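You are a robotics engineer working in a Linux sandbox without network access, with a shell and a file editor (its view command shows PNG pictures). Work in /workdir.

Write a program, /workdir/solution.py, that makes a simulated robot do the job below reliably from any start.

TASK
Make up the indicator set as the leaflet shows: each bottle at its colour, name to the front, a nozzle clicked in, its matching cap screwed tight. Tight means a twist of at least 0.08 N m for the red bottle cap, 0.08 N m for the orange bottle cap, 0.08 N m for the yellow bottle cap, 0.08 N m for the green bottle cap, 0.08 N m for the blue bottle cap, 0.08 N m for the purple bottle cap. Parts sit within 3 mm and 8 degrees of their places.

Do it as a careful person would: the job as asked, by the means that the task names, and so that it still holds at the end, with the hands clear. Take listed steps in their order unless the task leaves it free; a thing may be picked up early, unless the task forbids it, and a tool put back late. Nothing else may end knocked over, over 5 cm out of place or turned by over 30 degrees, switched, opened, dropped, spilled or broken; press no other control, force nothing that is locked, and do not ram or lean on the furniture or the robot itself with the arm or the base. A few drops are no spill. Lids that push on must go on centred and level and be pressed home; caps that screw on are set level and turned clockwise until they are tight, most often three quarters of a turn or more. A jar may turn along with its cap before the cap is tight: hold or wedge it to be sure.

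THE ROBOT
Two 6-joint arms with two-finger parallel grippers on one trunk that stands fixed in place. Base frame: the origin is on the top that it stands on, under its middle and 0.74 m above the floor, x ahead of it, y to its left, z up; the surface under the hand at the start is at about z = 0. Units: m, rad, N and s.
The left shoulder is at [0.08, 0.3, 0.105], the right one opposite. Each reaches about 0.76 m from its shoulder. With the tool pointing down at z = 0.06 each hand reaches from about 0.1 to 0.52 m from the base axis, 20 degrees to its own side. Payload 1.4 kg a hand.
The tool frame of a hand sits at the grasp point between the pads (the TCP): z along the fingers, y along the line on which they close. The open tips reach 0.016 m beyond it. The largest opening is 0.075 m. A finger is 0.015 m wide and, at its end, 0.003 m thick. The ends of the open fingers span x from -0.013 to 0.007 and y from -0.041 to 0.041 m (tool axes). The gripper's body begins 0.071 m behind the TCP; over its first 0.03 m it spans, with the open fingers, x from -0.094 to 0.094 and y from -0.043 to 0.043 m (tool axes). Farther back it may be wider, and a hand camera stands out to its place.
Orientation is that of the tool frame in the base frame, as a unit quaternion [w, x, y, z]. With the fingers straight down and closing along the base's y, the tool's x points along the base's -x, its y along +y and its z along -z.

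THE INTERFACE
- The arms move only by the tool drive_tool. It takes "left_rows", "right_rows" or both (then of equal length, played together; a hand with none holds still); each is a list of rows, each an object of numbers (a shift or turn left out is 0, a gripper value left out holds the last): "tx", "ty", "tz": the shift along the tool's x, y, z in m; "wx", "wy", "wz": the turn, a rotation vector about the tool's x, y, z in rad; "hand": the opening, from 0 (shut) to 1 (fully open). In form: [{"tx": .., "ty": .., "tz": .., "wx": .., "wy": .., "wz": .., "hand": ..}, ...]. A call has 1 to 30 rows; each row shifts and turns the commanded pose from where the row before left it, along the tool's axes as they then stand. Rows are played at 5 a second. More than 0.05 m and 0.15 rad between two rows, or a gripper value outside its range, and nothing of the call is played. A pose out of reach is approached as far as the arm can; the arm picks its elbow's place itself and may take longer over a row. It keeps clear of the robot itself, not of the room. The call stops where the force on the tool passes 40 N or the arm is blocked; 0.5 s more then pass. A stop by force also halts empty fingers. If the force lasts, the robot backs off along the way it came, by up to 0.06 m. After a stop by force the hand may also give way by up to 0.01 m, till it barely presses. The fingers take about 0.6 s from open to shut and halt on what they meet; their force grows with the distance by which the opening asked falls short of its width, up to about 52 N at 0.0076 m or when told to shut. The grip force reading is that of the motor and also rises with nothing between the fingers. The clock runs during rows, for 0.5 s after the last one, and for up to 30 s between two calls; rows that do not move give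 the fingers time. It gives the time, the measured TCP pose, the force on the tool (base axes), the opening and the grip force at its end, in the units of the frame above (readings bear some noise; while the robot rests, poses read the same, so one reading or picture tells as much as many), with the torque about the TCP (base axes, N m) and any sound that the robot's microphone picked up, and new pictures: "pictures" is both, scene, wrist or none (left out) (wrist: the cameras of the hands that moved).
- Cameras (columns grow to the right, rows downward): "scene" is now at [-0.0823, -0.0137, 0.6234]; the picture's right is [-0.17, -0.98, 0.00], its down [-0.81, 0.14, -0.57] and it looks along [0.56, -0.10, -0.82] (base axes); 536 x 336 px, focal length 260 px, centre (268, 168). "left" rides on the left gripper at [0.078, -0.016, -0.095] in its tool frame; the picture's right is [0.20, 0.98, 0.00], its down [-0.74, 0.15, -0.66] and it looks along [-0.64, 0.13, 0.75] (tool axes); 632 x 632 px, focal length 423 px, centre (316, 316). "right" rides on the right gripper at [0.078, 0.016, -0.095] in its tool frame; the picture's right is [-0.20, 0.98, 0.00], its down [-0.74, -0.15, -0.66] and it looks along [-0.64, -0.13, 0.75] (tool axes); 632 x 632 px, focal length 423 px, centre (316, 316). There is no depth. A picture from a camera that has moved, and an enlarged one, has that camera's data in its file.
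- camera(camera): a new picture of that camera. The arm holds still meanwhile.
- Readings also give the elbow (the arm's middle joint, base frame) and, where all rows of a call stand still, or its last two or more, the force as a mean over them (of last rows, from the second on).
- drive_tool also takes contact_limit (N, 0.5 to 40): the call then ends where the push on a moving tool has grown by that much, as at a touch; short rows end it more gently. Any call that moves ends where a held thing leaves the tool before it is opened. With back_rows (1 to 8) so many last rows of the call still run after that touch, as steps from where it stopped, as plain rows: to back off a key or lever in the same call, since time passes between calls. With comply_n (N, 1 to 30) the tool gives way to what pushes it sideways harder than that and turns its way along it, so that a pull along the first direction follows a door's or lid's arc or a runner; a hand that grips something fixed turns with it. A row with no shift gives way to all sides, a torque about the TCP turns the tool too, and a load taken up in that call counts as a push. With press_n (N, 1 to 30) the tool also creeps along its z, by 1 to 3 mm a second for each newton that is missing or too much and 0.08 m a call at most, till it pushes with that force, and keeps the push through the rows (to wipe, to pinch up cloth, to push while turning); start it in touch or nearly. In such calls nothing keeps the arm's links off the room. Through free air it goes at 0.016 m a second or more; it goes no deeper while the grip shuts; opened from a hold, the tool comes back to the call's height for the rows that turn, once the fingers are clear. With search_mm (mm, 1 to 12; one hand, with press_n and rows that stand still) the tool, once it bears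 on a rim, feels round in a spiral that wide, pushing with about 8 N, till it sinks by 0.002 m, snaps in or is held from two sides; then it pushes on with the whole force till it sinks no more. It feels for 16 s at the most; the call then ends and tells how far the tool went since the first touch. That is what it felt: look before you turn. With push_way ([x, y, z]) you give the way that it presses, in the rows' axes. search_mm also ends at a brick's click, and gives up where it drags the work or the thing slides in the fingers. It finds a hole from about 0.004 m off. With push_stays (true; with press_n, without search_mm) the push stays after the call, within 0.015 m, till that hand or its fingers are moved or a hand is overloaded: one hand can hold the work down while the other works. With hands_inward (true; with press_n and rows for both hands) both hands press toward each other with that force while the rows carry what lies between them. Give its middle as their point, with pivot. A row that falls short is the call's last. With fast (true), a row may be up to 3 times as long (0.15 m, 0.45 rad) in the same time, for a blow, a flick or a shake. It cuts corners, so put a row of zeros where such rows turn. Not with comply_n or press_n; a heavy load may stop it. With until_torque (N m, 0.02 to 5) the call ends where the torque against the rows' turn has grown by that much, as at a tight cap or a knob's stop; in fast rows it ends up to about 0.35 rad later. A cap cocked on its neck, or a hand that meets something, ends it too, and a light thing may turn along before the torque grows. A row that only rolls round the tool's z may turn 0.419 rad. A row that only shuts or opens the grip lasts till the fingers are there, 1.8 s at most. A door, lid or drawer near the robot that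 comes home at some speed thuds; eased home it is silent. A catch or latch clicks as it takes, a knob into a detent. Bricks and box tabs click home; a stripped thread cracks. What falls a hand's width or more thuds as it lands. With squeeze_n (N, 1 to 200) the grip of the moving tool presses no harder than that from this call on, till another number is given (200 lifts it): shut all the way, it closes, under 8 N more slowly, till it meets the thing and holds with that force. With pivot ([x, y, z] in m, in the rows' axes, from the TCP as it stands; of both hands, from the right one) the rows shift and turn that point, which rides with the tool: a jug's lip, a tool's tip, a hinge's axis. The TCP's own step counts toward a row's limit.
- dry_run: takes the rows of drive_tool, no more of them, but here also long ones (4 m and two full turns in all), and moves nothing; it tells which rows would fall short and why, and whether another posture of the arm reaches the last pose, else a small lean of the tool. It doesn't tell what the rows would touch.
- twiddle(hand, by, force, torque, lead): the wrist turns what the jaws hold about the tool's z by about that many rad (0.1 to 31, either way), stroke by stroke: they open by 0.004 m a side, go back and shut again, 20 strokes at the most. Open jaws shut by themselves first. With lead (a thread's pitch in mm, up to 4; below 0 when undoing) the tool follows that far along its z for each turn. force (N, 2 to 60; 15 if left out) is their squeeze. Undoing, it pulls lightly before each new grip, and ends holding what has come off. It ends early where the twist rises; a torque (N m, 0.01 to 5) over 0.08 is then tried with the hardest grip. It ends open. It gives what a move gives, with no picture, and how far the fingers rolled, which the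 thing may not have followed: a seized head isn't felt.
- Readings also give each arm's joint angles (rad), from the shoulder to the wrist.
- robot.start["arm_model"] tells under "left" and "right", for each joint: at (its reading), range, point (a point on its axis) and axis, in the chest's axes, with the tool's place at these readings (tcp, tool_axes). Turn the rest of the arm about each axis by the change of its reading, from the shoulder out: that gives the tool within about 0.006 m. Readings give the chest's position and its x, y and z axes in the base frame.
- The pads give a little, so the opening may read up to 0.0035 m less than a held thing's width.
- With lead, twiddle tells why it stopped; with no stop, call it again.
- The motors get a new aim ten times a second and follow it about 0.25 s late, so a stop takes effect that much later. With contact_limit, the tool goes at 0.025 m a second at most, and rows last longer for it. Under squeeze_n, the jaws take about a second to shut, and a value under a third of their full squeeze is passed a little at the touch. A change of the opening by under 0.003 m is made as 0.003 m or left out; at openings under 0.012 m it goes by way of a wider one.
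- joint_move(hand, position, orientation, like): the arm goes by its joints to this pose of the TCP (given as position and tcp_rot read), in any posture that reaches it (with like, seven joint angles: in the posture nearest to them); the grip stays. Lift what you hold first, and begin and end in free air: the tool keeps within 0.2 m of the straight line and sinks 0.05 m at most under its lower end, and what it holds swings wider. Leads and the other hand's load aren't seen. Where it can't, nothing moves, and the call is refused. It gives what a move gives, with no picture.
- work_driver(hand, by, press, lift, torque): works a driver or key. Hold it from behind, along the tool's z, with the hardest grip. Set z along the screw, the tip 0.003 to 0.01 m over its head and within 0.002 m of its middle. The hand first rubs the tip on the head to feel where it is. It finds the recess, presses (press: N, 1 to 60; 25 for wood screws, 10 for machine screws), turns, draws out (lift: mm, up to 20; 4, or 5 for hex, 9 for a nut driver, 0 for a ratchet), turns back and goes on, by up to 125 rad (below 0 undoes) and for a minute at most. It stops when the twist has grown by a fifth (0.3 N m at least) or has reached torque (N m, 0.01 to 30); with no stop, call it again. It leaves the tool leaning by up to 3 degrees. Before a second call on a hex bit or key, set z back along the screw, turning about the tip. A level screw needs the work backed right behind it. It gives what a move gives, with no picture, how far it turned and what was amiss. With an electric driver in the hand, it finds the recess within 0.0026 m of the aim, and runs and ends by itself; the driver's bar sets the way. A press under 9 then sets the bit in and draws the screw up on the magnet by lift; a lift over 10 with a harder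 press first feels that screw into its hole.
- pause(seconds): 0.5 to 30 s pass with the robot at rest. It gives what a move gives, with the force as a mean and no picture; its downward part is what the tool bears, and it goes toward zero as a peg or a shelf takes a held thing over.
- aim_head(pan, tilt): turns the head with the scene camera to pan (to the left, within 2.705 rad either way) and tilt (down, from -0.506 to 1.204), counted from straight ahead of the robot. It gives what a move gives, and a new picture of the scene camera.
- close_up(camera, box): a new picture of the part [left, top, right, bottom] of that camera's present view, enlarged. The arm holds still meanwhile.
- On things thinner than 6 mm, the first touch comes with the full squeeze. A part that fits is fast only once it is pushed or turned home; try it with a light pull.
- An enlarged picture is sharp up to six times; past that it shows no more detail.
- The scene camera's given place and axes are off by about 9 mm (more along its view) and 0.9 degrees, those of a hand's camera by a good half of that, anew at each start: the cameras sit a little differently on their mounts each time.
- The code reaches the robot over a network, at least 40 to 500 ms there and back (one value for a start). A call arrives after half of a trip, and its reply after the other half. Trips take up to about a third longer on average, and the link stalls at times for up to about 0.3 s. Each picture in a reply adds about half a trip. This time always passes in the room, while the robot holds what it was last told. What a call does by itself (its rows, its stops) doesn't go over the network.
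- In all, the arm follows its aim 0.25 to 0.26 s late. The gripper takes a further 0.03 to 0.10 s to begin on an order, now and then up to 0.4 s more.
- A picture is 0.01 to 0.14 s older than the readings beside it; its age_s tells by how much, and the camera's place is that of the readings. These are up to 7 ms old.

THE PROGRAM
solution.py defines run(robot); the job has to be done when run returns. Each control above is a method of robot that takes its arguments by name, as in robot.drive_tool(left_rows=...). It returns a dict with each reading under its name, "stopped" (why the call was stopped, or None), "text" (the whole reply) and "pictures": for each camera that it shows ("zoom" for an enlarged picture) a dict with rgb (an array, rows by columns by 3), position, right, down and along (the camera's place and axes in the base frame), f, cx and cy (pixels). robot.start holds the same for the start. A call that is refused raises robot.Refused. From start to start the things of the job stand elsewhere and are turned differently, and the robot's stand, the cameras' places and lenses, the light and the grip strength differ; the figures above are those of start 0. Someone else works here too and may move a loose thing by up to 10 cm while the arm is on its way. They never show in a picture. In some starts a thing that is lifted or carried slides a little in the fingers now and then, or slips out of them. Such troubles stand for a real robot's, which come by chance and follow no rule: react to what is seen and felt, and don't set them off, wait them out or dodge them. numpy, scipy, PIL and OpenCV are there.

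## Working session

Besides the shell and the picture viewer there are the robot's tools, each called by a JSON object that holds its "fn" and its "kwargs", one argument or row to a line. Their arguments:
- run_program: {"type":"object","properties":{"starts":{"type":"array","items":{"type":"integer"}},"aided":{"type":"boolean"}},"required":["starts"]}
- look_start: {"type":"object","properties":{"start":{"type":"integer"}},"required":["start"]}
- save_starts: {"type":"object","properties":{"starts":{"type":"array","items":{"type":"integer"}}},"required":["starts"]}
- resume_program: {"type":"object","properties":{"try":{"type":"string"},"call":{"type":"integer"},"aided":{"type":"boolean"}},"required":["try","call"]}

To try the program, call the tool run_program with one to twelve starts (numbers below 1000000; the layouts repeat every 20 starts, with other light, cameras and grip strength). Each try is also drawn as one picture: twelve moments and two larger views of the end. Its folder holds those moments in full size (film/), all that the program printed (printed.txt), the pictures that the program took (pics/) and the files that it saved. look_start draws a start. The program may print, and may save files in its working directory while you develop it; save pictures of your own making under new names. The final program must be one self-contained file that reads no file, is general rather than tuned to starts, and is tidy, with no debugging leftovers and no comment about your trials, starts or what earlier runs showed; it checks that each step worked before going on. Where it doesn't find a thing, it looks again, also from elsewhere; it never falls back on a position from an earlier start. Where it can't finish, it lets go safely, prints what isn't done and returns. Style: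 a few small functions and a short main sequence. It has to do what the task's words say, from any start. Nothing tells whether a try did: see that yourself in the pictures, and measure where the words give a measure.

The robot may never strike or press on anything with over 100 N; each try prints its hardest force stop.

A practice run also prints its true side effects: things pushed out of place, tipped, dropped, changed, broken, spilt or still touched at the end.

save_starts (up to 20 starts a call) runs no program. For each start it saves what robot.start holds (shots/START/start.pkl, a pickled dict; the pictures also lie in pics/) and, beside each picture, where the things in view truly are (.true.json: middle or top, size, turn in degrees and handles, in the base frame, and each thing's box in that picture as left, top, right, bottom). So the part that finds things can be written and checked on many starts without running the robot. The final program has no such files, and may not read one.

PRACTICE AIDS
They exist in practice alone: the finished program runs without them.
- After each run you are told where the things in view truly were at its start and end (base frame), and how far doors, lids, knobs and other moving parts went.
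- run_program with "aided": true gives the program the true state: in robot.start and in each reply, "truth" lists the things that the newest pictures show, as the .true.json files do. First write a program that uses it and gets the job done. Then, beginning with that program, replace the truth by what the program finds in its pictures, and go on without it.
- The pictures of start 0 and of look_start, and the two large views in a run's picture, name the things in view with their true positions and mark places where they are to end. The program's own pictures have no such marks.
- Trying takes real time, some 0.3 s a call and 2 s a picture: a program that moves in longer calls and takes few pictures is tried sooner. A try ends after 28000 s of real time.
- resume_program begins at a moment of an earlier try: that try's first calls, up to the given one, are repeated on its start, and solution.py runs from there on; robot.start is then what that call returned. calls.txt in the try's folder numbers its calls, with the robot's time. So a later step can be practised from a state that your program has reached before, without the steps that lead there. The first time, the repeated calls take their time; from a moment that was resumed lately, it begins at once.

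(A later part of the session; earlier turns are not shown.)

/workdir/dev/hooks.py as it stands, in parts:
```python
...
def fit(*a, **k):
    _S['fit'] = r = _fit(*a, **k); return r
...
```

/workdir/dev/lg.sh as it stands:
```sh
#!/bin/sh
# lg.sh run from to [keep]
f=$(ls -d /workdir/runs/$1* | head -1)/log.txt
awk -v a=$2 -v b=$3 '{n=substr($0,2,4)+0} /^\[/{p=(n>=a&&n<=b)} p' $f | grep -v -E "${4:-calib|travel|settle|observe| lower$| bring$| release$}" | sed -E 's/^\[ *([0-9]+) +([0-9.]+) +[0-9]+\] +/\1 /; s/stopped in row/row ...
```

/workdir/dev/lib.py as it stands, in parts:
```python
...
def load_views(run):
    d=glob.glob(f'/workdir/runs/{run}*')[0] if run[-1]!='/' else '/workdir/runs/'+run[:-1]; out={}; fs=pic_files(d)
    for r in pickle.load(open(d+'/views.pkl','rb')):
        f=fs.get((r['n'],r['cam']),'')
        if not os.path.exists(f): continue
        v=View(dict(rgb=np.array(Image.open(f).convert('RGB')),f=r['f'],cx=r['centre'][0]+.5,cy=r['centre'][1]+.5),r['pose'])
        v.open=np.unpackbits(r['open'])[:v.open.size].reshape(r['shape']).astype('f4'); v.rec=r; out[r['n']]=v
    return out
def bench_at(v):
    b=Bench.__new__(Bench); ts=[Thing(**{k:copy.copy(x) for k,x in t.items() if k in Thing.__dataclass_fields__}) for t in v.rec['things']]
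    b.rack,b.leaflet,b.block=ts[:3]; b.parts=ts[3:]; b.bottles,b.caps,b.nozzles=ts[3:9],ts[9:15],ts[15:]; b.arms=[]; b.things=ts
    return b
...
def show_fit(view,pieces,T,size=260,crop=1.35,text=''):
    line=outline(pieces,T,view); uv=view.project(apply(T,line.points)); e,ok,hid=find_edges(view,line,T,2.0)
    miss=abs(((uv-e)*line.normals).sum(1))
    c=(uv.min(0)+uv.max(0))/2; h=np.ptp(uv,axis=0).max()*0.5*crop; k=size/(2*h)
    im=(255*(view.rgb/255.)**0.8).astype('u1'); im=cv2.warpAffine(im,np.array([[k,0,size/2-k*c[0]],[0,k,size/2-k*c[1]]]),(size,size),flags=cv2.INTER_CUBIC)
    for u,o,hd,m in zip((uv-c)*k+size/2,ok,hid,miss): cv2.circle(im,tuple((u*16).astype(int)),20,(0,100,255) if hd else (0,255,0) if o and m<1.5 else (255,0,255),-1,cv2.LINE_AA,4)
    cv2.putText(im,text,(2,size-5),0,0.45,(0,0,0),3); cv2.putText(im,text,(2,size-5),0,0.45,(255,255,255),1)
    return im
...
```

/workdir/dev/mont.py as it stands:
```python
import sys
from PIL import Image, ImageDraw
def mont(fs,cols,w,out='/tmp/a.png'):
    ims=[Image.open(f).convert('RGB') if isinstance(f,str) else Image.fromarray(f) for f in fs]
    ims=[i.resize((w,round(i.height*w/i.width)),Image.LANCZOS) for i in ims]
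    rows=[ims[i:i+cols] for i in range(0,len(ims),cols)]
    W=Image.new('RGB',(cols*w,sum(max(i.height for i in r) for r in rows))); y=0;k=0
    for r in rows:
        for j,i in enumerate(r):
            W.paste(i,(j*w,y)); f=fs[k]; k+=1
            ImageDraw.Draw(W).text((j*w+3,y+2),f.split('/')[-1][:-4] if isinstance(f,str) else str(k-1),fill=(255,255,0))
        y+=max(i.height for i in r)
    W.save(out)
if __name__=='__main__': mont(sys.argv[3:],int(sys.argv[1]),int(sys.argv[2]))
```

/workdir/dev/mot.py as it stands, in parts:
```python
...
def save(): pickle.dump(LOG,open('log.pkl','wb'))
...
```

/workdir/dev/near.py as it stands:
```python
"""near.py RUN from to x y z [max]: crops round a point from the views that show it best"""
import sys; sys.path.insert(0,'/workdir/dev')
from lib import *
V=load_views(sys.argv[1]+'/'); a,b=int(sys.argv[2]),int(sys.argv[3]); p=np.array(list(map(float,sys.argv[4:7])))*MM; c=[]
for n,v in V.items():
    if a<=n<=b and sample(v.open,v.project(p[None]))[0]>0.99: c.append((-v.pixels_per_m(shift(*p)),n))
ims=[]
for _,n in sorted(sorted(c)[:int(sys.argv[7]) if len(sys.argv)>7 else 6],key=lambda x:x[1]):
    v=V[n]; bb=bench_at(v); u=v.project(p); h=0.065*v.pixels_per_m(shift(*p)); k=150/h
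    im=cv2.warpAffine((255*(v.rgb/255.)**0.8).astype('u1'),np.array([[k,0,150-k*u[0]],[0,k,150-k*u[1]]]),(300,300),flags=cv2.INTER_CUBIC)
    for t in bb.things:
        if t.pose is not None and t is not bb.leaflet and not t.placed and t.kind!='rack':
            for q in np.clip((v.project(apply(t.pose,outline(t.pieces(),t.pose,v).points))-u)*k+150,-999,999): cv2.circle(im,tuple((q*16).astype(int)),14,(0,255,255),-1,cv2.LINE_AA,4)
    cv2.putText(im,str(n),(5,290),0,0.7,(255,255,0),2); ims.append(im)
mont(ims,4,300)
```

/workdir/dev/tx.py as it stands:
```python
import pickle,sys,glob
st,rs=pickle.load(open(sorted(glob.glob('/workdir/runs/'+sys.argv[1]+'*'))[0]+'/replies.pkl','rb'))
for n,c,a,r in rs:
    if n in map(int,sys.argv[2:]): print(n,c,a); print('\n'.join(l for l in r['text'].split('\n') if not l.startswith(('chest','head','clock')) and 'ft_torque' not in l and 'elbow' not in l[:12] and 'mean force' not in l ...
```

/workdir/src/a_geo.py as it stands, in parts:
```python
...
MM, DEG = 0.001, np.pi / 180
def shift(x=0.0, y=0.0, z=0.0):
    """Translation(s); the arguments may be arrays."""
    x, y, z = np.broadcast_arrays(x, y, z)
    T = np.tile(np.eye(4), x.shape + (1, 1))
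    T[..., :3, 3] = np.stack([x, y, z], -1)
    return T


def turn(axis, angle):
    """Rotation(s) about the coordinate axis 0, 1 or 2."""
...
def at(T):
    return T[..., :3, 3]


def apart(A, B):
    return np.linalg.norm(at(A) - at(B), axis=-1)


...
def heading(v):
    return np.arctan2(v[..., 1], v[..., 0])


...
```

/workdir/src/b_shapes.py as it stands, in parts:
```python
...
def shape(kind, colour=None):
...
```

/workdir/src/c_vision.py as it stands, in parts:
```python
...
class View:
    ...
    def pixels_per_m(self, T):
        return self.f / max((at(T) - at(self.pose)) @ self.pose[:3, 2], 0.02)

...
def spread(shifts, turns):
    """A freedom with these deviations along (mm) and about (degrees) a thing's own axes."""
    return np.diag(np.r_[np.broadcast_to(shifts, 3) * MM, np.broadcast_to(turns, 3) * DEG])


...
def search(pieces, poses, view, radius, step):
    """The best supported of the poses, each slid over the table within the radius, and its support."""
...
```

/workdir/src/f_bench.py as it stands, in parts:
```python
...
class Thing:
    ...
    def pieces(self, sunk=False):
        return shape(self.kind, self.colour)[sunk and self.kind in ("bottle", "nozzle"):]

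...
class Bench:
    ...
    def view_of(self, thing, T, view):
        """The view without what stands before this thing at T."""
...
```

View /tmp/a.png

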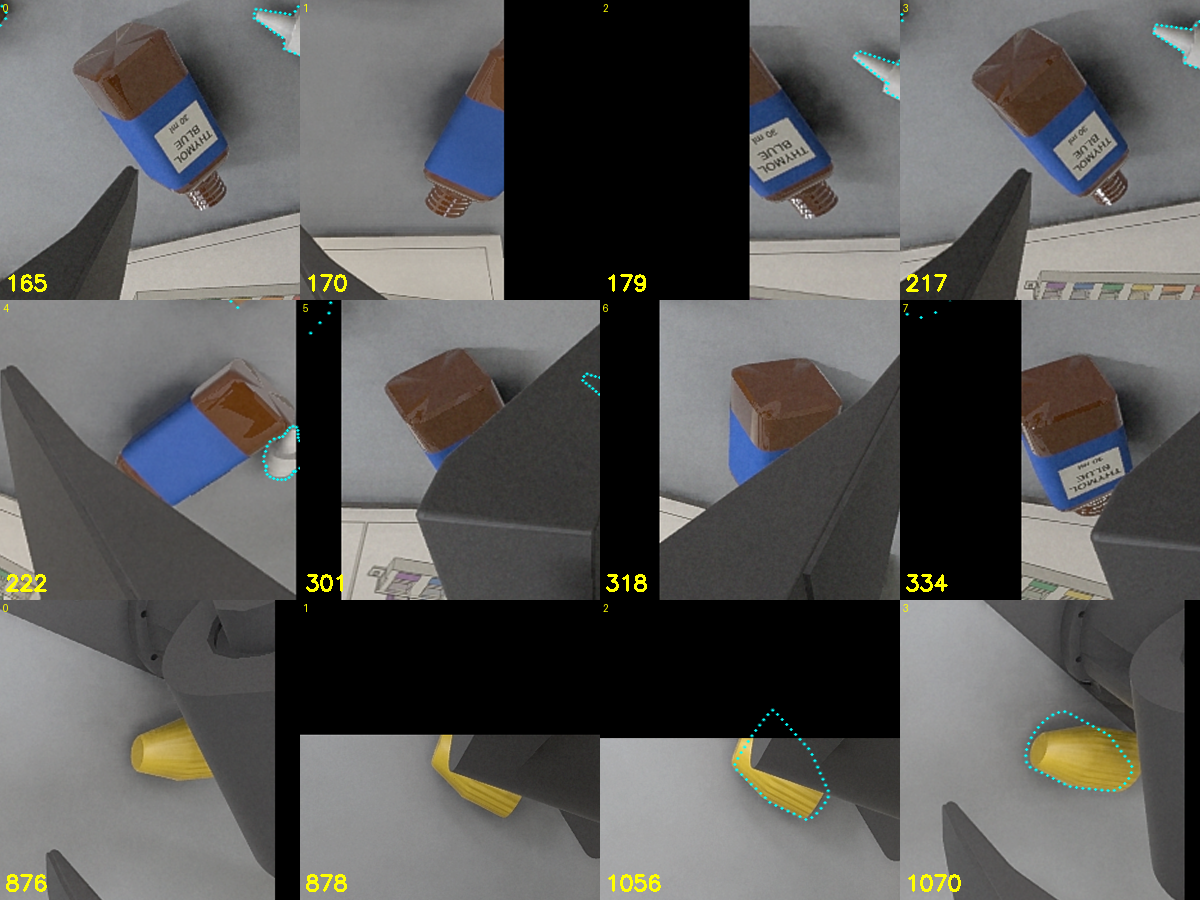

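```bash
cd /workdir && cat > dev/ev.sh <<'E'
#!/bin/sh
# ev.sh RUN from to : events
grep -E "DROP|FAIL (rack_b|fit_noz|screw_cap)|NEW|block way|draw_clear$" runs/$1/log.txt | sed -E 's/^\[ *([0-9]+) +[0-9.]+ +[0-9]+\] +/\1 /; s/observe cpu [0-9.]+ //; s/[a-z ]+ [0-9]+\.[0-9];//g; s/ LOST \[\]//; s/FAIL [a-z_]+ /FAIL /' | cut -c1-170 | awk -v a=${2:-60} -v b=${3:-9999} '$1>a && $1<b'
E
sh dev/ev.sh 028_start6 | head -90; python3 - <<'E'
import pickle
for r in ('028_start6','028_start13'):
    st,rs=pickle.load(open(f'/workdir/runs/{r}/replies.pkl','rb')); last={}
    for n,_,_,rep in rs:
        for t in rep.get('truth',[]):
            if t.get('tilt',0)>5 and abs(t['tilt']-90)>4 and t['centre'][2]<0.06 and 'leaf' not in t['name']:
                k=(t['name'],tuple(round(c*100) for c in t['centre']))
                if k not in last: last[k]=1; print(r,n,t['name'],t['centre'],t['tilt'],t['yaw'])
E
```

```text
81 DROP orange bottle row 5
82 FAIL the orange bottle has slipped out of the fingers
85 orange bottle NEW (377.3,41.6,16.0 h9 l90.0)
131 DROP blue bottle row 3
132 FAIL the blue bottle has slipped out of the fingers
137 blue bottle NEW (415.6,111.5,16.0 h-50 l90.0)
139 nozzle NEW (418.4,-259.8,7.5 h177 l90.0)
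196 orange bottle NEW (383.2,-10.1,16.0 h32 l90.0)
203 FAIL the orange bottle lies otherwise than it seemed
217 blue bottle NEW (389.0,131.7,16.0 h-50 l90.0)
227 DROP blue bottle row 6
228 FAIL the blue bottle has slipped out of the fingers
233 blue bottle NEW (407.1,47.3,16.0 h-80 l90.0) LOST ['nozzle', 'nozzle']
237 nozzle NEW (278.2,3.7,29.5 h101 l90.1); nozzle NEW (246.8,98.9,29.5 h-2 l89.9)
240 nozzle NEW (275.0,-157.7,22.0 h0 l0.0)
269 nozzle NEW (246.9,98.9,29.5 h-2 l90.0)
295 nozzle NEW (278.3,3.5,29.5 h100 l90.1)
297 nozzle NEW (273.1,-157.1,22.0 h0 l0.0)
379 nozzle NEW (259.8,119.4,29.5 h-17 l90.0)
405 DROP nozzle row 5
406 FAIL the nozzle has slipped out of the fingers
419 nozzle NEW (264.0,-236.3,22.0 h-0 l0.0)
421 FAIL the nozzle is not where it was
432 nozzle NEW (236.4,-243.3,29.5 h-3 l89.8)
435 FAIL the nozzle is not where it was
446 nozzle NEW (276.8,51.4,22.0 h-0 l0.0)
448 FAIL the nozzle is not where it was
470 nozzle NEW (345.1,-65.8,16.0 h-0 l0.0)
475 nozzle NEW (371.4,-43.1,7.5 h57 l90.0)
551 FAIL the nozzle is not to be found
575 DROP nozzle row 17
576 FAIL the nozzle has slipped out of the fingers
585 nozzle NEW (448.4,-130.9,7.5 h-84 l90.0)
587 nozzle NEW (270.7,98.3,22.0 h0 l0.0)
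607 nozzle NEW (276.2,49.5,22.0 h0 l0.0)
609 FAIL the nozzle is not where it was
618 nozzle NEW (278.8,121.8,0.0 h0 l0.0)
627 nozzle NEW (310.3,94.6,0.0 h-0 l0.0)
642 nozzle NEW (347.8,-63.8,16.0 h1 l0.0)
642 FAIL the nozzle cannot be gripped where it is
675 FAIL the nozzle cannot be gripped where it is
679 FAIL the nozzle is not where it was
682 nozzle NEW (234.6,101.3,29.6 h0 l90.2)
685 FAIL the nozzle is not where it was
694 nozzle NEW (254.5,-63.3,29.5 h-79 l89.9)
705 FAIL the grip on the nozzle has missed
715 nozzle NEW (274.4,122.3,29.5 h-102 l90.1)
715 FAIL the nozzle cannot be gripped where it is
737 nozzle NEW (341.3,-59.0,16.0 h-0 l0.0)
745 DROP nozzle row 2
746 FAIL the nozzle has slipped out of the fingers
750 nozzle NEW (184.2,-72.0,7.5 h93 l90.0)
753 FAIL the nozzle is not where it was
771 nozzle NEW (304.1,49.6,22.0 h-0 l0.0)
791 nozzle NEW (346.7,-65.4,16.0 h0 l0.0)
828 FAIL the nozzle does not go into its place
828 DROP nozzle row 2
833 nozzle NEW (140.3,-138.5,7.5 h-179 l90.0)
833 FAIL the nozzle cannot be gripped where it is
854 nozzle NEW (339.5,59.2,8.0 h1 l0.0); nozzle NEW (183.0,-72.5,7.5 h93 l90.0)
920 FAIL the nozzle does not go into its place
957 FAIL the nozzle cannot be gripped where it is
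1029 DROP orange cap row 6
1030 FAIL the orange cap has slipped out of the fingers
1039 orange cap NEW (454.8,-348.7,12.5 h116 l90.0)
1158 DROP orange cap row 13
1159 FAIL the orange cap has slipped out of the fingers
1280 FAIL the orange cap is not to be found
1282 FAIL the orange cap is not to be found
1283 FAIL the orange cap is not to be found
1347 FAIL the nozzle does not go into its place
028_start6 332 dropper nozzle [0.377, -0.016, 0.007] 96 110.0
028_start6 653 dropper nozzle [0.278, -0.327, 0.024] 18 -155.0
028_start6 654 dropper nozzle [0.277, -0.324, 0.021] 19 -155.0
028_start6 868 dropper nozzle [0.249, 0.248, 0.026] 14 109.0
028_start6 869 dropper nozzle [0.248, 0.247, 0.016] 14 109.0
028_start6 1159 orange bottle cap [0.31, -0.052, 0.033] 136 127.0
028_start6 1312 dropper nozzle [0.219, -0.386, 0.026] 14 108.0
028_start6 1313 dropper nozzle [0.217, -0.385, 0.023] 15 107.0
028_start6 1333 yellow dropper bottle [0.277, -0.036, 0.046] 8 -90.0
028_start6 1346 yellow dropper bottle [0.283, -0.033, 0.044] 6 -90.0
028_start13 503 dropper nozzle [0.26, 0.351, 0.024] 17 -33.0
028_start13 694 green bottle cap [0.264, -0.316, 0.031] 15 165.0
028_start13 695 green bottle cap [0.265, -0.315, 0.022] 15 165.0
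028_start13 954 green bottle cap [0.26, -0.408, 0.03] 15 -40.0
028_start13 955 green bottle cap [0.261, -0.408, 0.023] 15 -40.0
```

```bash
cd /workdir && cat > /tmp/t4.py <<'E'
import sys; sys.path.insert(0,'/workdir/dev')
from lib import *
V=load_views('028_start6/'); ims=[]
for n,x,y,z,h,l in [(237,278.2,3.7,29.5,101,90),(237,246.8,98.9,29.5,-2,90),(240,275,-157.7,22,0,0),(379,259.8,119.4,29.5,-17,90),(419,264,-236.3,22,0,0),(432,236.4,-243.3,29.5,-3,90),(446,276.8,51.4,22,0,0),(470,345.1,-65.8,16,0,0),(587,270.7,98.3,22,0,0),(618,278.8,121.8,0,0,0),(627,310.3,94.6,0,0,0),(642,347.8,-63.8,16,0,0),(682,234.6,101.3,29.6,0,90),(694,254.5,-63.3,29.5,-79,90),(715,274.4,122.3,29.5,-102,90),(750,184.2,-72,7.5,93,90),(771,304.1,49.6,22,0,0),(833,140.3,-138.5,7.5,-179,90)]:
    v=V[n]; T=shift(x*MM,y*MM,z*MM)@turn(2,h*DEG)@turn(1,l*DEG); b=bench_at(v); t=Thing('nozzle'); 
    f=fit(shape('nozzle'),T,[b.view_of(t,T,v)],spread([.3,.3,.3],[1,1,1]),2*MM)
    ims.append(show_fit(v,shape('nozzle'),T,200,2.5,f'{n} z{z:.0f} {f.score:.2f} {f.shown:.2f} {v.pixels_per_m(T):.0f}'))
mont(ims,6,200)
E
python3 /tmp/t4.py; cp /tmp/a.png /tmp/b.png; python3 dev/near.py 028_start6 760 1350 275 -33 85 4; cp /tmp/a.png /tmp/c.png;  python3 dev/near.py 028_start6 1160 1350 314 -71 26 4; cat > dev/stack.py <<'E'
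import sys
from PIL import Image
ims=[Image.open(f'/tmp/{c}.png') for c in sys.argv[1:]]
m=Image.new('RGB',(max(a.width for a in ims),sum(a.height for a in ims))); y=0
for a in ims: m.paste(a,(0,y)); y+=a.height
m.save('/tmp/a.png')
E
python3 dev/stack.py b c a
```

```text
(no output)
```

View /tmp/a.png

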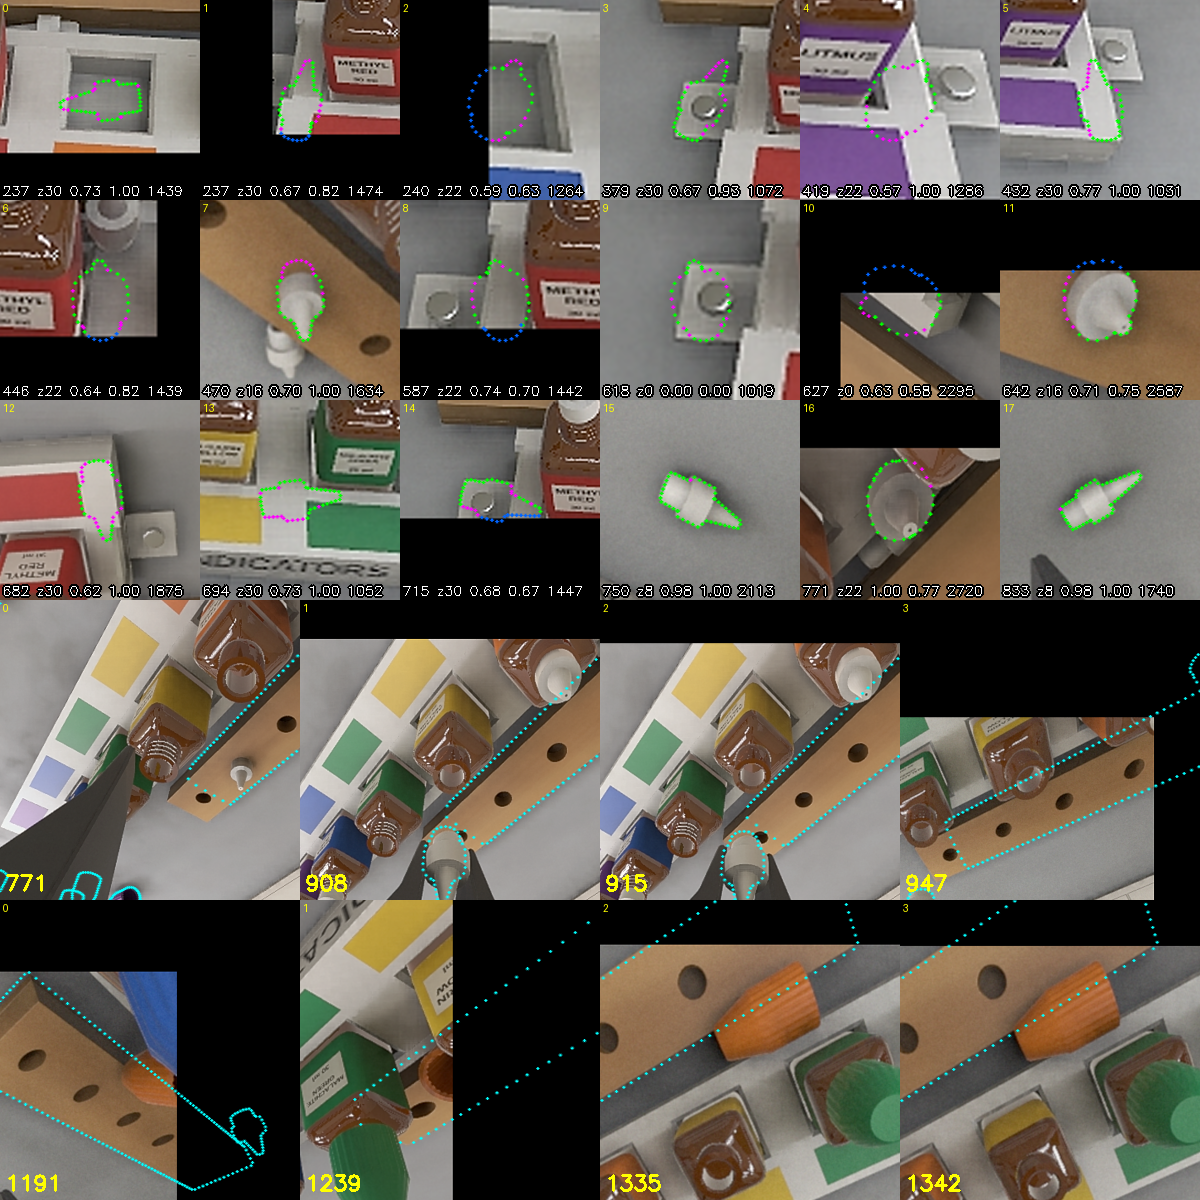

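```bash
cd /workdir && W=190 sh dev/lg.sh 028_start6 885 921 | head -50; python3 - <<'E'
import sys; sys.path.insert(0,'/workdir/dev')
from lib import *
last=None
for r in pickle.load(open('/workdir/runs/028_start6/views.pkl','rb')):
    T=r['things'][2]['pose']
    if T is not None and (last is None or apart(T,last)>0.003): print(r['n'],(at(T)*1e3).round(),round(heading(T[:3,0])/DEG)); last=T
print((at(r['things'][0]['pose'])*1e3).round())
E
```

```text
886 left {'cl': 5} tool (284.2,16.9,107.8 h106 l170.9) w13.6 F [0.6, -0.7, 1.5] g 31.8 stop: row 6 TOUCH {}
887 left {'search_mm': 4, 'press_n': 25} tool (283.0,17.7,100.2 h105 l168.6) w13.6 F [0.3, 0.7, 1.7] g 31.5 stop: row 2 it sank and bears again, or is held from two  {'went': [-0.0011, 0.001
889 SNAP fit_nozzle1
889 fit_nozzle 2
889 set_in nozzle
889 plan nozzle (339.5,59.2,8.0 h1 l0.0) [0. 0. 0. 0.] left cost 1.86 (337.4,58.5,33.6 h-164 l170.0) spot None cpu 0.1
889 pick nozzle
893 left {'cl': 8} tool (335.5,60.4,35.3 h-164 l170.1) w29.6 F [0.8, -0.9, -0.5] g 0.0 
897 left {'squeeze_n': 35} tool (336.2,60.0,33.8 h-164 l170.0) w13.8 F [0.7, 0.7, 1.1] g 34.8 
900 hold [ 0.  0.  0. -0. -0. -0.] foot [0.0 0.0 0.0 | -0.0 0.0 0.0] score 0.31 shown 0.57
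900 feel_in 4
902 left {'cl': 5} tool (284.3,-42.7,111.2 h120 l170.5) w13.8 F [-1.0, 0.7, 0.2] g 35.5 
904 left {'cl': 5} tool (284.2,-41.6,98.9 h120 l170.0) w13.8 F [-0.1, 0.4, 0.0] g 35.1 stop: row 7 TOUCH {}
905 left {'search_mm': 4, 'press_n': 25} tool (283.6,-42.8,98.0 h120 l167.2) w13.7 F [0.5, -0.7, 9.8] g 35.1 stop:  {'went': [0.0006, -0.0003, 0.0002]}
908 hold [ 0. -0.  0.  0.  0.  0.] foot [0.0 0.0 0.0 | 0.0 0.0 -0.0] score 0.50 shown 0.57
908 feel_in 7
909 left {'cl': 5} tool (284.9,-43.1,115.7 h120 l169.5) w13.7 F [0.0, -1.1, 1.0] g 35.4 
911 left {'cl': 5} tool (285.2,-42.0,98.7 h121 l169.4) w13.7 F [-0.9, -0.3, -0.1] g 35.1 stop: row 7 TOUCH {}
912 left {'search_mm': 7, 'press_n': 25} tool (284.6,-40.7,97.6 h121 l165.9) w13.7 F [0.1, -1.4, 8.1] g 34.7 stop:  {'went': [-0.001, 0.0005, 0.0004]}
915 hold [ 0. -0. -0.  0.  0.  0.] foot [0.0 0.0 0.0 | -0.0 0.0 0.0] score 0.45 shown 0.61
915 feel_in 7
916 left {'cl': 5} tool (283.5,-42.4,114.2 h121 l170.1) w13.7 F [0.4, -2.0, -0.1] g 35.0 
918 left {'cl': 5} tool (284.5,-41.2,99.1 h121 l169.8) w13.7 F [0.3, -0.9, 0.5] g 35.5 stop: row 7 TOUCH {}
919 left {'search_mm': 7, 'press_n': 25} tool (281.3,-43.7,97.8 h121 l168.5) w13.7 F [1.8, 2.4, 11.2] g 35.2 stop:  {'went': [-0.0016, -0.0012, 0.0003]}
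920 FAIL set_in the nozzle does not go into its place
920 FAIL fit_nozzle the nozzle does not go into its place
920 recover
920 put_down
8 [354.   6.   0.] 0
135 [350.   7.   0.] 0
199 [347.   6.   0.] 2
207 [346.  29.   0.] 2
612 [346.  38.   0.] 1
1035 [345.   9.   0.] 2
1038 [348.   7.   0.] 2
1194 [345.   9.   0.] 2
[285. -72.   0.]
```

```bash
cd /workdir && cat > /tmp/t5.py <<'E'
import sys; sys.path.insert(0,'/workdir/dev')
from lib import *
V=load_views('028_start6/'); ims=[]; ks=list(V)
for n in (207,612,1035):
    v=V[ks[ks.index(n)-1]]; b=bench_at(v); T=b.block.pose; vv=b.view_of(b.block,T,v)
    f=fit(b.block.pieces(),T,[vv],spread([4,4,0],[0,0,2]),8*MM); T2=V[n].rec['things'][2]['pose']; g=fit(b.block.pieces(),T2,[vv],spread([1,1,0],[0,0,1]),2*MM)
    print(v.rec['n'],f.score,f.shown,g.score,g.shown)
    ims+= [show_fit(vv,b.block.pieces(),f.pose,300,0.9,'old'),show_fit(vv,b.block.pieces(),g.pose,300,0.9,'new')]
for n in (889+2,900,908):
    n=min(ks,key=lambda k:abs(k-n)); v=V[n]; b=bench_at(v); t=b.things[v.rec['load']] if v.rec['load'] else min((t for t in b.nozzles if t.pose is not None),key=lambda t:np.linalg.norm(at(t.pose)-[.3395,.059,.008]))
    ims.append(show_fit(v,t.pieces(),t.pose,300,2,str(n)))
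mont(ims,4,300)
E
python3 /tmp/t5.py
```

```text
203 0.9066666666666666 0.46875 0.9066666666666666 0.46875
609 0.54 0.625 0.5520833333333334 0.6
1033 0.5641025641025641 0.4875 0.9333333333333333 0.5625
```

View /tmp/a.png

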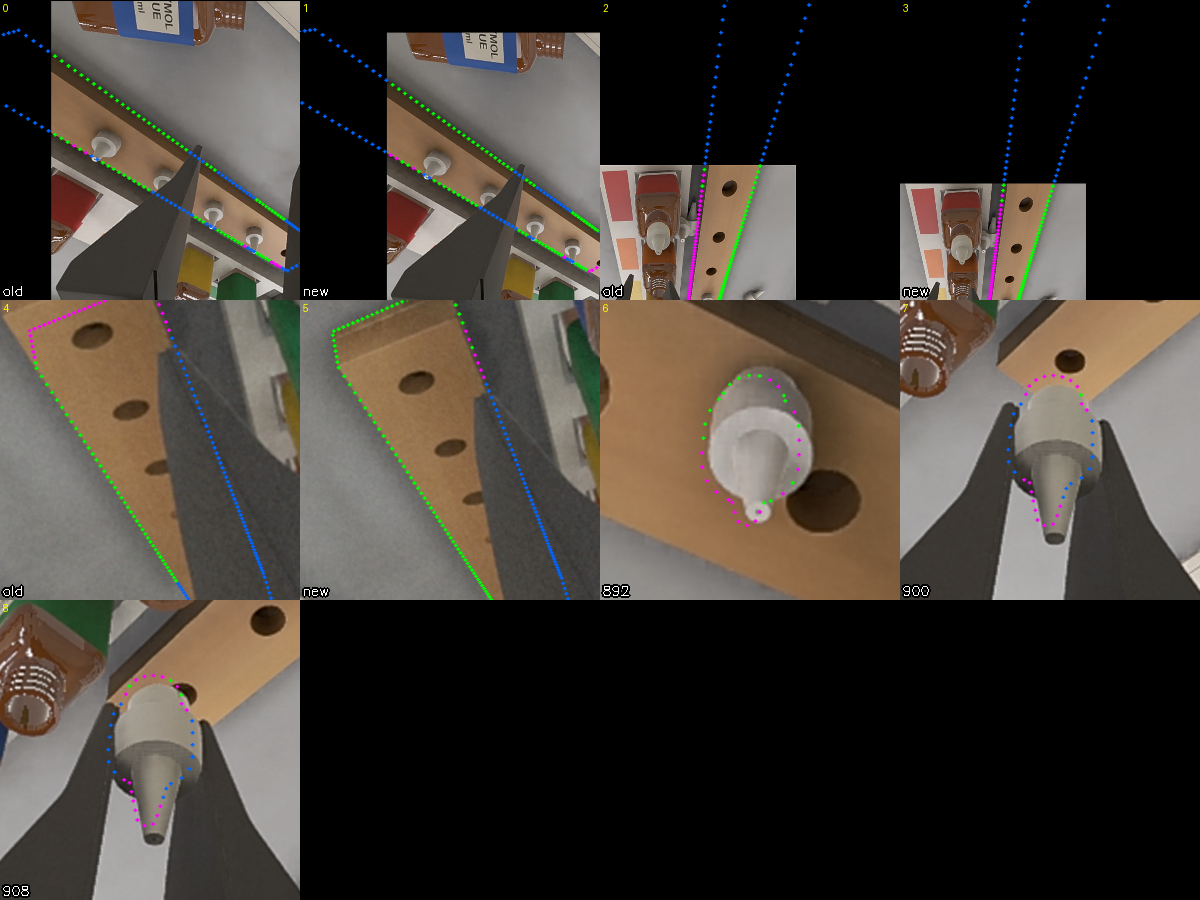

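```bash
cd /workdir && grep -n -E "block way|block [0-9]+\.[0-9]|block NEW" runs/028_start6/log.txt | sed -E 's/^[0-9]+:\[ *([0-9]+) +[0-9.]+ +[0-9]+\] +/\1 /; s/observe cpu [0-9.]+ //' | grep -v -E "block [0-2]\.[0-9]" | cut -c1-200; W=200 sh dev/lg.sh 028_start6 196 208 "calib|travel|settle"; W=200 sh dev/lg.sh 028_start6 1313 1348
```

```text
7 block NEW (353.9,5.8,0.0 h0 l0.0); orange cap NEW (345.8,173.8,12.5 h118 l90.0); yellow cap NEW (339.5,-324.5,0.0 h-1 l0.0); purple cap NEW (392.7,-311.0,12.5 h-98 l90.0); nozzle NEW (353.4,120.9,8.
196 block 4.6; blue bottle 0.0; nozzle 6.0; nozzle 5.7; nozzle 2.0; nozzle 0.0; nozzle 0.0; orange bottle NEW (383.2,-10.1,16.0 h32 l90.0) LOST []
203 blue bottle 0.0; nozzle 2.3; nozzle 1.3; block 21.5; orange bottle 91.6 LOST []
609 block 9.5; nozzle 68.9 LOST []
1033 block 28.0 LOST []
1037 block 4.0 LOST []
196 observe cpu 1.2 block 4.6; blue bottle 0.0; nozzle 6.0; nozzle 5.7; nozzle 2.0; nozzle 0.0; nozzle 0.0; orange bottle NEW (383.2,-10.1,16.0 h32 l90.0) LOST []
199 observe cpu 1.1 block 1.7; orange bottle 1.2; blue bottle 0.0; nozzle 0.0; nozzle 2.5; nozzle 5.0; nozzle 9.1 LOST []
199 plan orange bottle (382.2,-9.5,16.0 h33 l90.0) [ 1.   0.  -0.7 -1.7] left cost 7.77 (421.6,16.0,22.0 h33 l180.0) spot (190.0,142.0,16.0 h90 l90.0) cpu 0.7
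199 pick orange bottle
203 observe cpu 1.6 blue bottle 0.0; nozzle 2.3; nozzle 1.3; block 21.5; orange bottle 91.6 LOST []
203 FAIL pick the orange bottle lies otherwise than it seemed
203 FAIL set_in the orange bottle lies otherwise than it seemed
203 FAIL rack_bottle the orange bottle lies otherwise than it seemed
203 recover
204 rack_bottle 4
204 set_in blue bottle
204 plan blue bottle (414.9,112.2,16.0 h-50 l90.0) [ 2.4 -1.5  0.   0. ] left cost inf (438.8,83.8,20.3 h130 l160.0) spot None cpu 0.8
204 draw_clear blue bottle
207 observe cpu 0.7 orange bottle 1.9; blue bottle 5.9 LOST []
1314 right {'cl': 5} tool (216.9,-387.7,24.0 h120 l134.7) w13.6 F [-0.5, -0.6, 0.1] g 34.2 stop: row 5 TOUCH {}
1316 plan nozzle (218.8,-391.1,0.0 h-60 l0.0) [0. 0. 0. 0.] right cost 1.64 (216.8,-392.2,25.6 h30 l170.0) spot None cpu 0.1
1316 pick nozzle
1320 right {'cl': 4} tool (215.9,-391.3,19.8 h30 l169.7) w29.6 F [-0.2, 0.3, 0.7] g 0.1 stop: row 17 TOUCH {}
1323 right {'squeeze_n': 35} tool (216.9,-392.1,26.2 h31 l170.2) w13.6 F [0.3, 0.4, 0.0] g 32.3 
1328 hold [ 0.5  0.   0.8  0.  -1.   0. ] foot [0.2 -0.1 -0.8 | 0.3 1.0 0.0] score 0.88 shown 0.52
1328 feel_in 4
1329 right {'cl': 5} tool (282.1,-40.8,116.1 h-14 l169.4) w13.6 F [0.3, 0.5, 0.6] g 33.0 
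1331 right {'cl': 5} tool (284.1,-42.1,107.7 h-15 l167.9) w13.6 F [-0.3, 0.5, 1.5] g 32.8 stop: row 5 TOUCH {}
1332 right {'search_mm': 4, 'press_n': 25} tool (284.6,-43.7,104.9 h-15 l165.2) w13.6 F [0.2, 0.6, 7.1] g 32.8 stop:  {'went': [0.0008, -0.0016, -0.002]}
1335 hold [-0.  -0.  -0.1  0.   0.2  0. ] foot [0.0 0.0 0.1 | -0.0 -0.2 0.0] score 0.81 shown 0.52
1335 feel_in 7
1336 right {'cl': 5} tool (282.2,-41.2,115.8 h-14 l169.3) w13.6 F [0.7, 0.1, 1.3] g 32.4 
1338 right {'cl': 5} tool (284.3,-42.3,107.5 h-15 l168.4) w13.6 F [-1.2, -0.5, 0.1] g 32.1 stop: row 6 TOUCH {}
1339 right {'search_mm': 7, 'press_n': 25} tool (283.1,-45.4,104.3 h-16 l165.1) w13.6 F [-1.2, 0.5, 7.3] g 32.8 stop:  {'went': [-0.0038, -0.0014, -0.0024]}
1342 hold [ 0. -0. -0. -0.  0. -0.] foot [0.0 0.0 0.0 | -0.0 -0.0 0.0] score 0.81 shown 0.52
1342 feel_in 7
1343 right {'cl': 5} tool (283.8,-40.9,117.2 h-15 l169.3) w13.6 F [-0.1, 0.0, -0.3] g 32.5 
1345 right {'cl': 5} tool (284.4,-42.6,107.6 h-15 l168.6) w13.6 F [0.4, -1.4, 0.5] g 32.8 stop: row 5 TOUCH {}
1346 right {'search_mm': 7, 'press_n': 25} tool (288.0,-43.7,105.3 h-15 l166.7) w13.6 F [-1.3, 2.2, 8.3] g 32.7 stop:  {'went': [0.0024, -0.002, -0.0017]}
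1347 FAIL set_in the nozzle does not go into its place
1347 FAIL fit_nozzle the nozzle does not go into its place
1347 recover
1347 put_down
```

```bash
cd /workdir && python3 - <<'E'
import pickle
st,rs=pickle.load(open(f'/workdir/runs/028_start6/replies.pkl','rb'))
for n,c,a,rep in rs:
    if 1327<=n<=1347 or n in(900,904,905,908,915,947):
        print(n,a.keys()-{'push_way'},[(t['name'][:9],[round(x*1e3,1) for x in t['centre']],t.get('tilt'),t.get('yaw')) for t in rep.get('truth',[]) if ('yellow dr' in t['name'] or 'nozzle' in t['name'] and abs(t['centre'][0]-.28)<.015 and abs(t['centre'][1]+.033)<.02)])
E
grep -E "^\[13(2[6-9]|3[0-9])" runs/028_start6/log.txt | grep -E "calib|settle" | cut -c1-220
```

```text
900 {'pictures'} [('yellow dr', [280.0, -33.0, 43.0], 0, -90.0), ('dropper n', [279.0, -27.0, 162.0], 1, -124.0)]
904 {'contact_limit'} [('yellow dr', [280.0, -33.0, 43.0], 0, -90.0), ('dropper n', [276.0, -29.0, 97.0], 1, -125.0)]
905 {'search_mm', 'press_n'} [('yellow dr', [280.0, -33.0, 43.0], 0, -90.0), ('dropper n', [276.0, -29.0, 97.0], 3, -125.0)]
908 {'pictures'} [('yellow dr', [280.0, -33.0, 43.0], 0, -90.0), ('dropper n', [276.0, -29.0, 151.0], 1, -125.0)]
915 {'pictures'} [('yellow dr', [280.0, -33.0, 43.0], 0, -90.0), ('dropper n', [276.0, -29.0, 153.0], 1, -125.0)]
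947 {'pictures'} [('yellow dr', [280.0, -33.0, 43.0], 0, -90.0)]
1327 set() [('yellow dr', [280.0, -33.0, 43.0], 0, -90.0), ('dropper n', [280.0, -35.0, 147.0], 0, 62.0)]
1328 {'pictures'} [('yellow dr', [280.0, -33.0, 43.0], 0, -90.0), ('dropper n', [279.0, -35.0, 148.0], 0, 63.0)]
1329 {'contact_limit'} [('yellow dr', [280.0, -33.0, 43.0], 0, -90.0), ('dropper n', [280.0, -32.0, 104.0], 1, 63.0)]
1330 set() [('yellow dr', [280.0, -33.0, 43.0], 0, -90.0), ('dropper n', [280.0, -33.0, 100.0], 1, 63.0)]
1331 {'contact_limit'} [('yellow dr', [281.0, -33.0, 44.0], 2, -90.0), ('dropper n', [282.0, -33.0, 95.0], 2, 63.0)]
1332 {'search_mm', 'press_n'} [('yellow dr', [282.0, -33.0, 44.0], 5, -90.0), ('dropper n', [284.0, -34.0, 94.0], 5, 63.0)]
1333 set() [('yellow dr', [277.0, -36.0, 46.0], 8, -90.0), ('dropper n', [269.0, -40.0, 128.0], 4, 63.0)]
1334 set() [('yellow dr', [280.0, -33.0, 43.0], 0, -90.0), ('dropper n', [279.0, -32.0, 144.0], 1, 63.0)]
1335 {'pictures'} [('yellow dr', [280.0, -33.0, 43.0], 0, -90.0), ('dropper n', [279.0, -32.0, 145.0], 1, 63.0)]
1336 {'contact_limit'} [('yellow dr', [280.0, -33.0, 43.0], 0, -90.0), ('dropper n', [280.0, -32.0, 104.0], 0, 63.0)]
1337 set() [('yellow dr', [280.0, -33.0, 43.0], 0, -90.0), ('dropper n', [280.0, -34.0, 100.0], 1, 63.0)]
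1338 {'contact_limit'} [('yellow dr', [281.0, -33.0, 44.0], 2, -90.0), ('dropper n', [283.0, -34.0, 96.0], 1, 63.0)]
1339 {'search_mm', 'press_n'} [('yellow dr', [281.0, -33.0, 44.0], 2, -91.0), ('dropper n', [281.0, -34.0, 93.0], 6, 63.0)]
1340 set() [('yellow dr', [277.0, -36.0, 46.0], 9, -90.0), ('dropper n', [271.0, -43.0, 125.0], 5, 63.0)]
1341 set() [('yellow dr', [277.0, -36.0, 46.0], 8, -90.0), ('dropper n', [279.0, -33.0, 143.0], 1, 63.0)]
1342 {'pictures'} [('yellow dr', [277.0, -36.0, 46.0], 8, -90.0), ('dropper n', [279.0, -33.0, 144.0], 1, 63.0)]
1343 {'contact_limit'} [('yellow dr', [277.0, -36.0, 46.0], 8, -90.0), ('dropper n', [281.0, -32.0, 105.0], 0, 63.0)]
1344 set() [('yellow dr', [280.0, -33.0, 43.0], 0, -90.0), ('dropper n', [281.0, -34.0, 100.0], 0, 63.0)]
1345 {'contact_limit'} [('yellow dr', [281.0, -33.0, 44.0], 2, -90.0), ('dropper n', [282.0, -34.0, 96.0], 1, 63.0)]
1346 {'search_mm', 'press_n'} [('yellow dr', [283.0, -33.0, 44.0], 6, -90.0), ('dropper n', [286.0, -34.0, 94.0], 4, 64.0)]
1347 set() [('yellow dr', [280.0, -33.0, 43.0], 0, -91.0), ('dropper n', [278.0, -44.0, 130.0], 4, 62.0)]
[1328 3254.3  5181]     calib right 63 jump [-0.1 0.3 -0.2 | 0.3 -0.0 0.1] resid [-0.1 0.2 -0.2 | 0.3 -0.0 0.1] sd [0.71 0.66 0.5  0.2  0.31 0.12]
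[1328 3254.3  5181]      settle 0 [-0.4 -1.4 0.0 | 0.4 0.7 -0.0] -> [-0.4 -1.4 0.0 | 0.4 0.7 -0.0]
[1330 3259.1  5190]      settle 1 [0.1 1.4 3.2 | 0.3 0.4 0.4] -> [-0.3 0.5 -0.8 | 0.1 -0.1 0.4]
[1335 3284.2  5238]     calib right 64 jump [-0.0 0.1 -0.3 | 0.3 -0.0 0.1] resid [-0.0 0.1 -0.3 | 0.3 -0.0 0.1] sd [0.7  0.64 0.48 0.19 0.31 0.12]
[1335 3284.2  5238]      settle 0 [-0.6 1.6 0.0 | -0.1 0.4 0.0] -> [-0.6 1.6 0.0 | -0.1 0.4 0.0]
[1337 3288.8  5246]      settle 1 [0.1 1.0 2.9 | 0.2 0.1 0.2] -> [-0.4 -0.1 -0.5 | 0.1 0.2 0.1]
```

```bash
cd /workdir && cat > /tmp/t6.py <<'E'
import pickle,glob,re
import numpy as np
for d in sorted(glob.glob('/workdir/runs/02[3-9]_*'))+sorted(glob.glob('/workdir/runs/03*')):
    out=[]; prev=None
    for l in open(d+'/log.txt'):
        if ' call ' not in l: continue
        m=re.search(r'tool \(([-\d.]+),([-\d.]+),([-\d.]+) h(-?\d+) l([\d.]+)',l)
        if not m: continue
        cur=list(map(float,m.groups()))
        if "'press_n': 25" in l or "'press_n': 30" in l:
            snap='snap' in l or 'click' in l; st=re.search(r'stop: (.{0,60})',l).group(1)
            kind='sank' if 'sank' in st else 'snapstop' if 'snap' in st else 'none' if st.startswith(' {') else st[30:50]
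            out.append(f"{prev[2]:.0f}>{cur[2]:.0f}{'*' if snap else ' '+kind+'!'}s{180-prev[4]:.0f}")
        prev=cur
    print(d[-11:],*out)
E
python3 /tmp/t6.py; grep -h "search_mm': 4, 'press_n': 25" runs/026_start42/log.txt | head -2 | cut -c1-400; python3 dev/tx.py 028_start6 1332 | cut -c1-900
```

```text
023_start24 107>99*s9 107>100*s10 106>99*s10 107>106 none!s0 106>99*s1 104>104 none!s0 100>96 none!s59 101>96 none!s59 101>96 none!s46 99>94 none!s58
023_start27 105>98*s1 105>98*s1 103>97 none!s58 103>97 none!s58 96>98 none!s82 106>100*s8 107>100*s9 105>105 none!s10 106>100*s10
024_start27 104>99 none!s11 99>96 none!s14 96>100 none!s15 100>97 none!s14
025_start22 105>98*s0 105>99*s2 106>99*s10 105>99*s0 105>99*s0
025_start30 109>102*s0 106>105 none!s0 105>99*s1 106>106 none!s2 105>99*s2 105>99*s1 106>99*s9 106>100*s10
025_start36 105>99*s1 107>106 none!s2 106>99*s2 105>99*s0 105>99*s1 107>99*s9 106>99*s10 101>100 none!s20
025_start39 106>99*s1 106>99*s2 105>99*s1 107>106 none!s1 105>99*s1
026_start42 104>98*s1 105>99*s1 106>99*s10 106>100*s9 105>99*s1 108>101*s10
026_start44 106>99*s10 108>101*s10 108>101*s1 107>99*s9 106>99*s1 105>99*s1
026_start50 108>101*s8 106>99*s1 106>105 none!s2 104>98*s0 104>99*s1 105>99*s1 107>100*s9
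026_start59 108>102*s1 105>99*s1 105>99*s1 105>99*s1 105>98*s1 108>101*s9
027_start12 105>99*s0 105>99*s1 107>106 none!s1 107>106 none!s1 105>99*s1 108>101*s2 106>100*s2
/027_start9 106>104 none!s1 106>99*s9 106>99*s10 106>99*s10 107>100*s1 109>102*s1
028_start13 106>100*s9 105>99*s1 105>99*s1 108>102*s8 106>99*s2
/028_start6 105>99*s1 108>101*s9 114>113 none!s10 113>112 none!s11 113>112 none!s10 108>100*s9 99>98 none!s10 99>98 none!s11 99>98 none!s10 107>101*s10 108>105 none!s12 108>104 none!s12 108>105 none!s11
[ 223  416.9   610]     call drive_tool left {'search_mm': 4, 'press_n': 25} tool (269.8,80.3,98.4 h135 l179.4) w13.5 F [0.0, 0.0, 1.3] g 34.7 stop: stopped in row 2 (left hand): it sank and bears again, or is held from two  {'the left tool went since the first touch': [-0.0011, 0.0008, -0.0058], 'heard': 'snap'}
[ 239  449.6   661]     call drive_tool left {'search_mm': 4, 'press_n': 25} tool (269.4,21.4,98.7 h-165 l177.5) w13.8 F [1.3, -0.1, 1.5] g 31.8 stop: stopped in row 2 (left hand): it sank and bears again, or is held from two  {'the left tool went since the first touch': [-0.0008, 0.0004, -0.0059], 'heard': 'snap'}
1332 drive_tool {'search_mm': 4, 'press_n': 25, 'push_way': [-0.219, -0.0475, 0.9746]}
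left_position: [0.2989, 0.3025, 0.2005]
left_tcp_rot: [0.097, -0.006, 0.995, 0.003]
left_ft_force: [0.6, 0.3, 0.4]
left_gripper_width: 0.0746
left_grip_force: 0.1
left_joint angles: [-0.007, -0.093, 0.0, 1.595, 1.445, 1.578, 0.005]
right_position: [0.2863, -0.0402, 0.1034]
right_tcp_rot: [0.007, 0.984, -0.126, 0.126]
right_ft_force: [0.2, 0.6, 7.1]
right_gripper_width: 0.0136
right_grip_force: 32.8
right_joint angles: [1.093, 0.147, 0.0, 1.82, 1.098, 1.813, -1.801]
right joints allow a turn about the tool's z of: [4.014, -0.175]
the right tool went since the first touch: [0.0008, -0.0016, -0.002]
```

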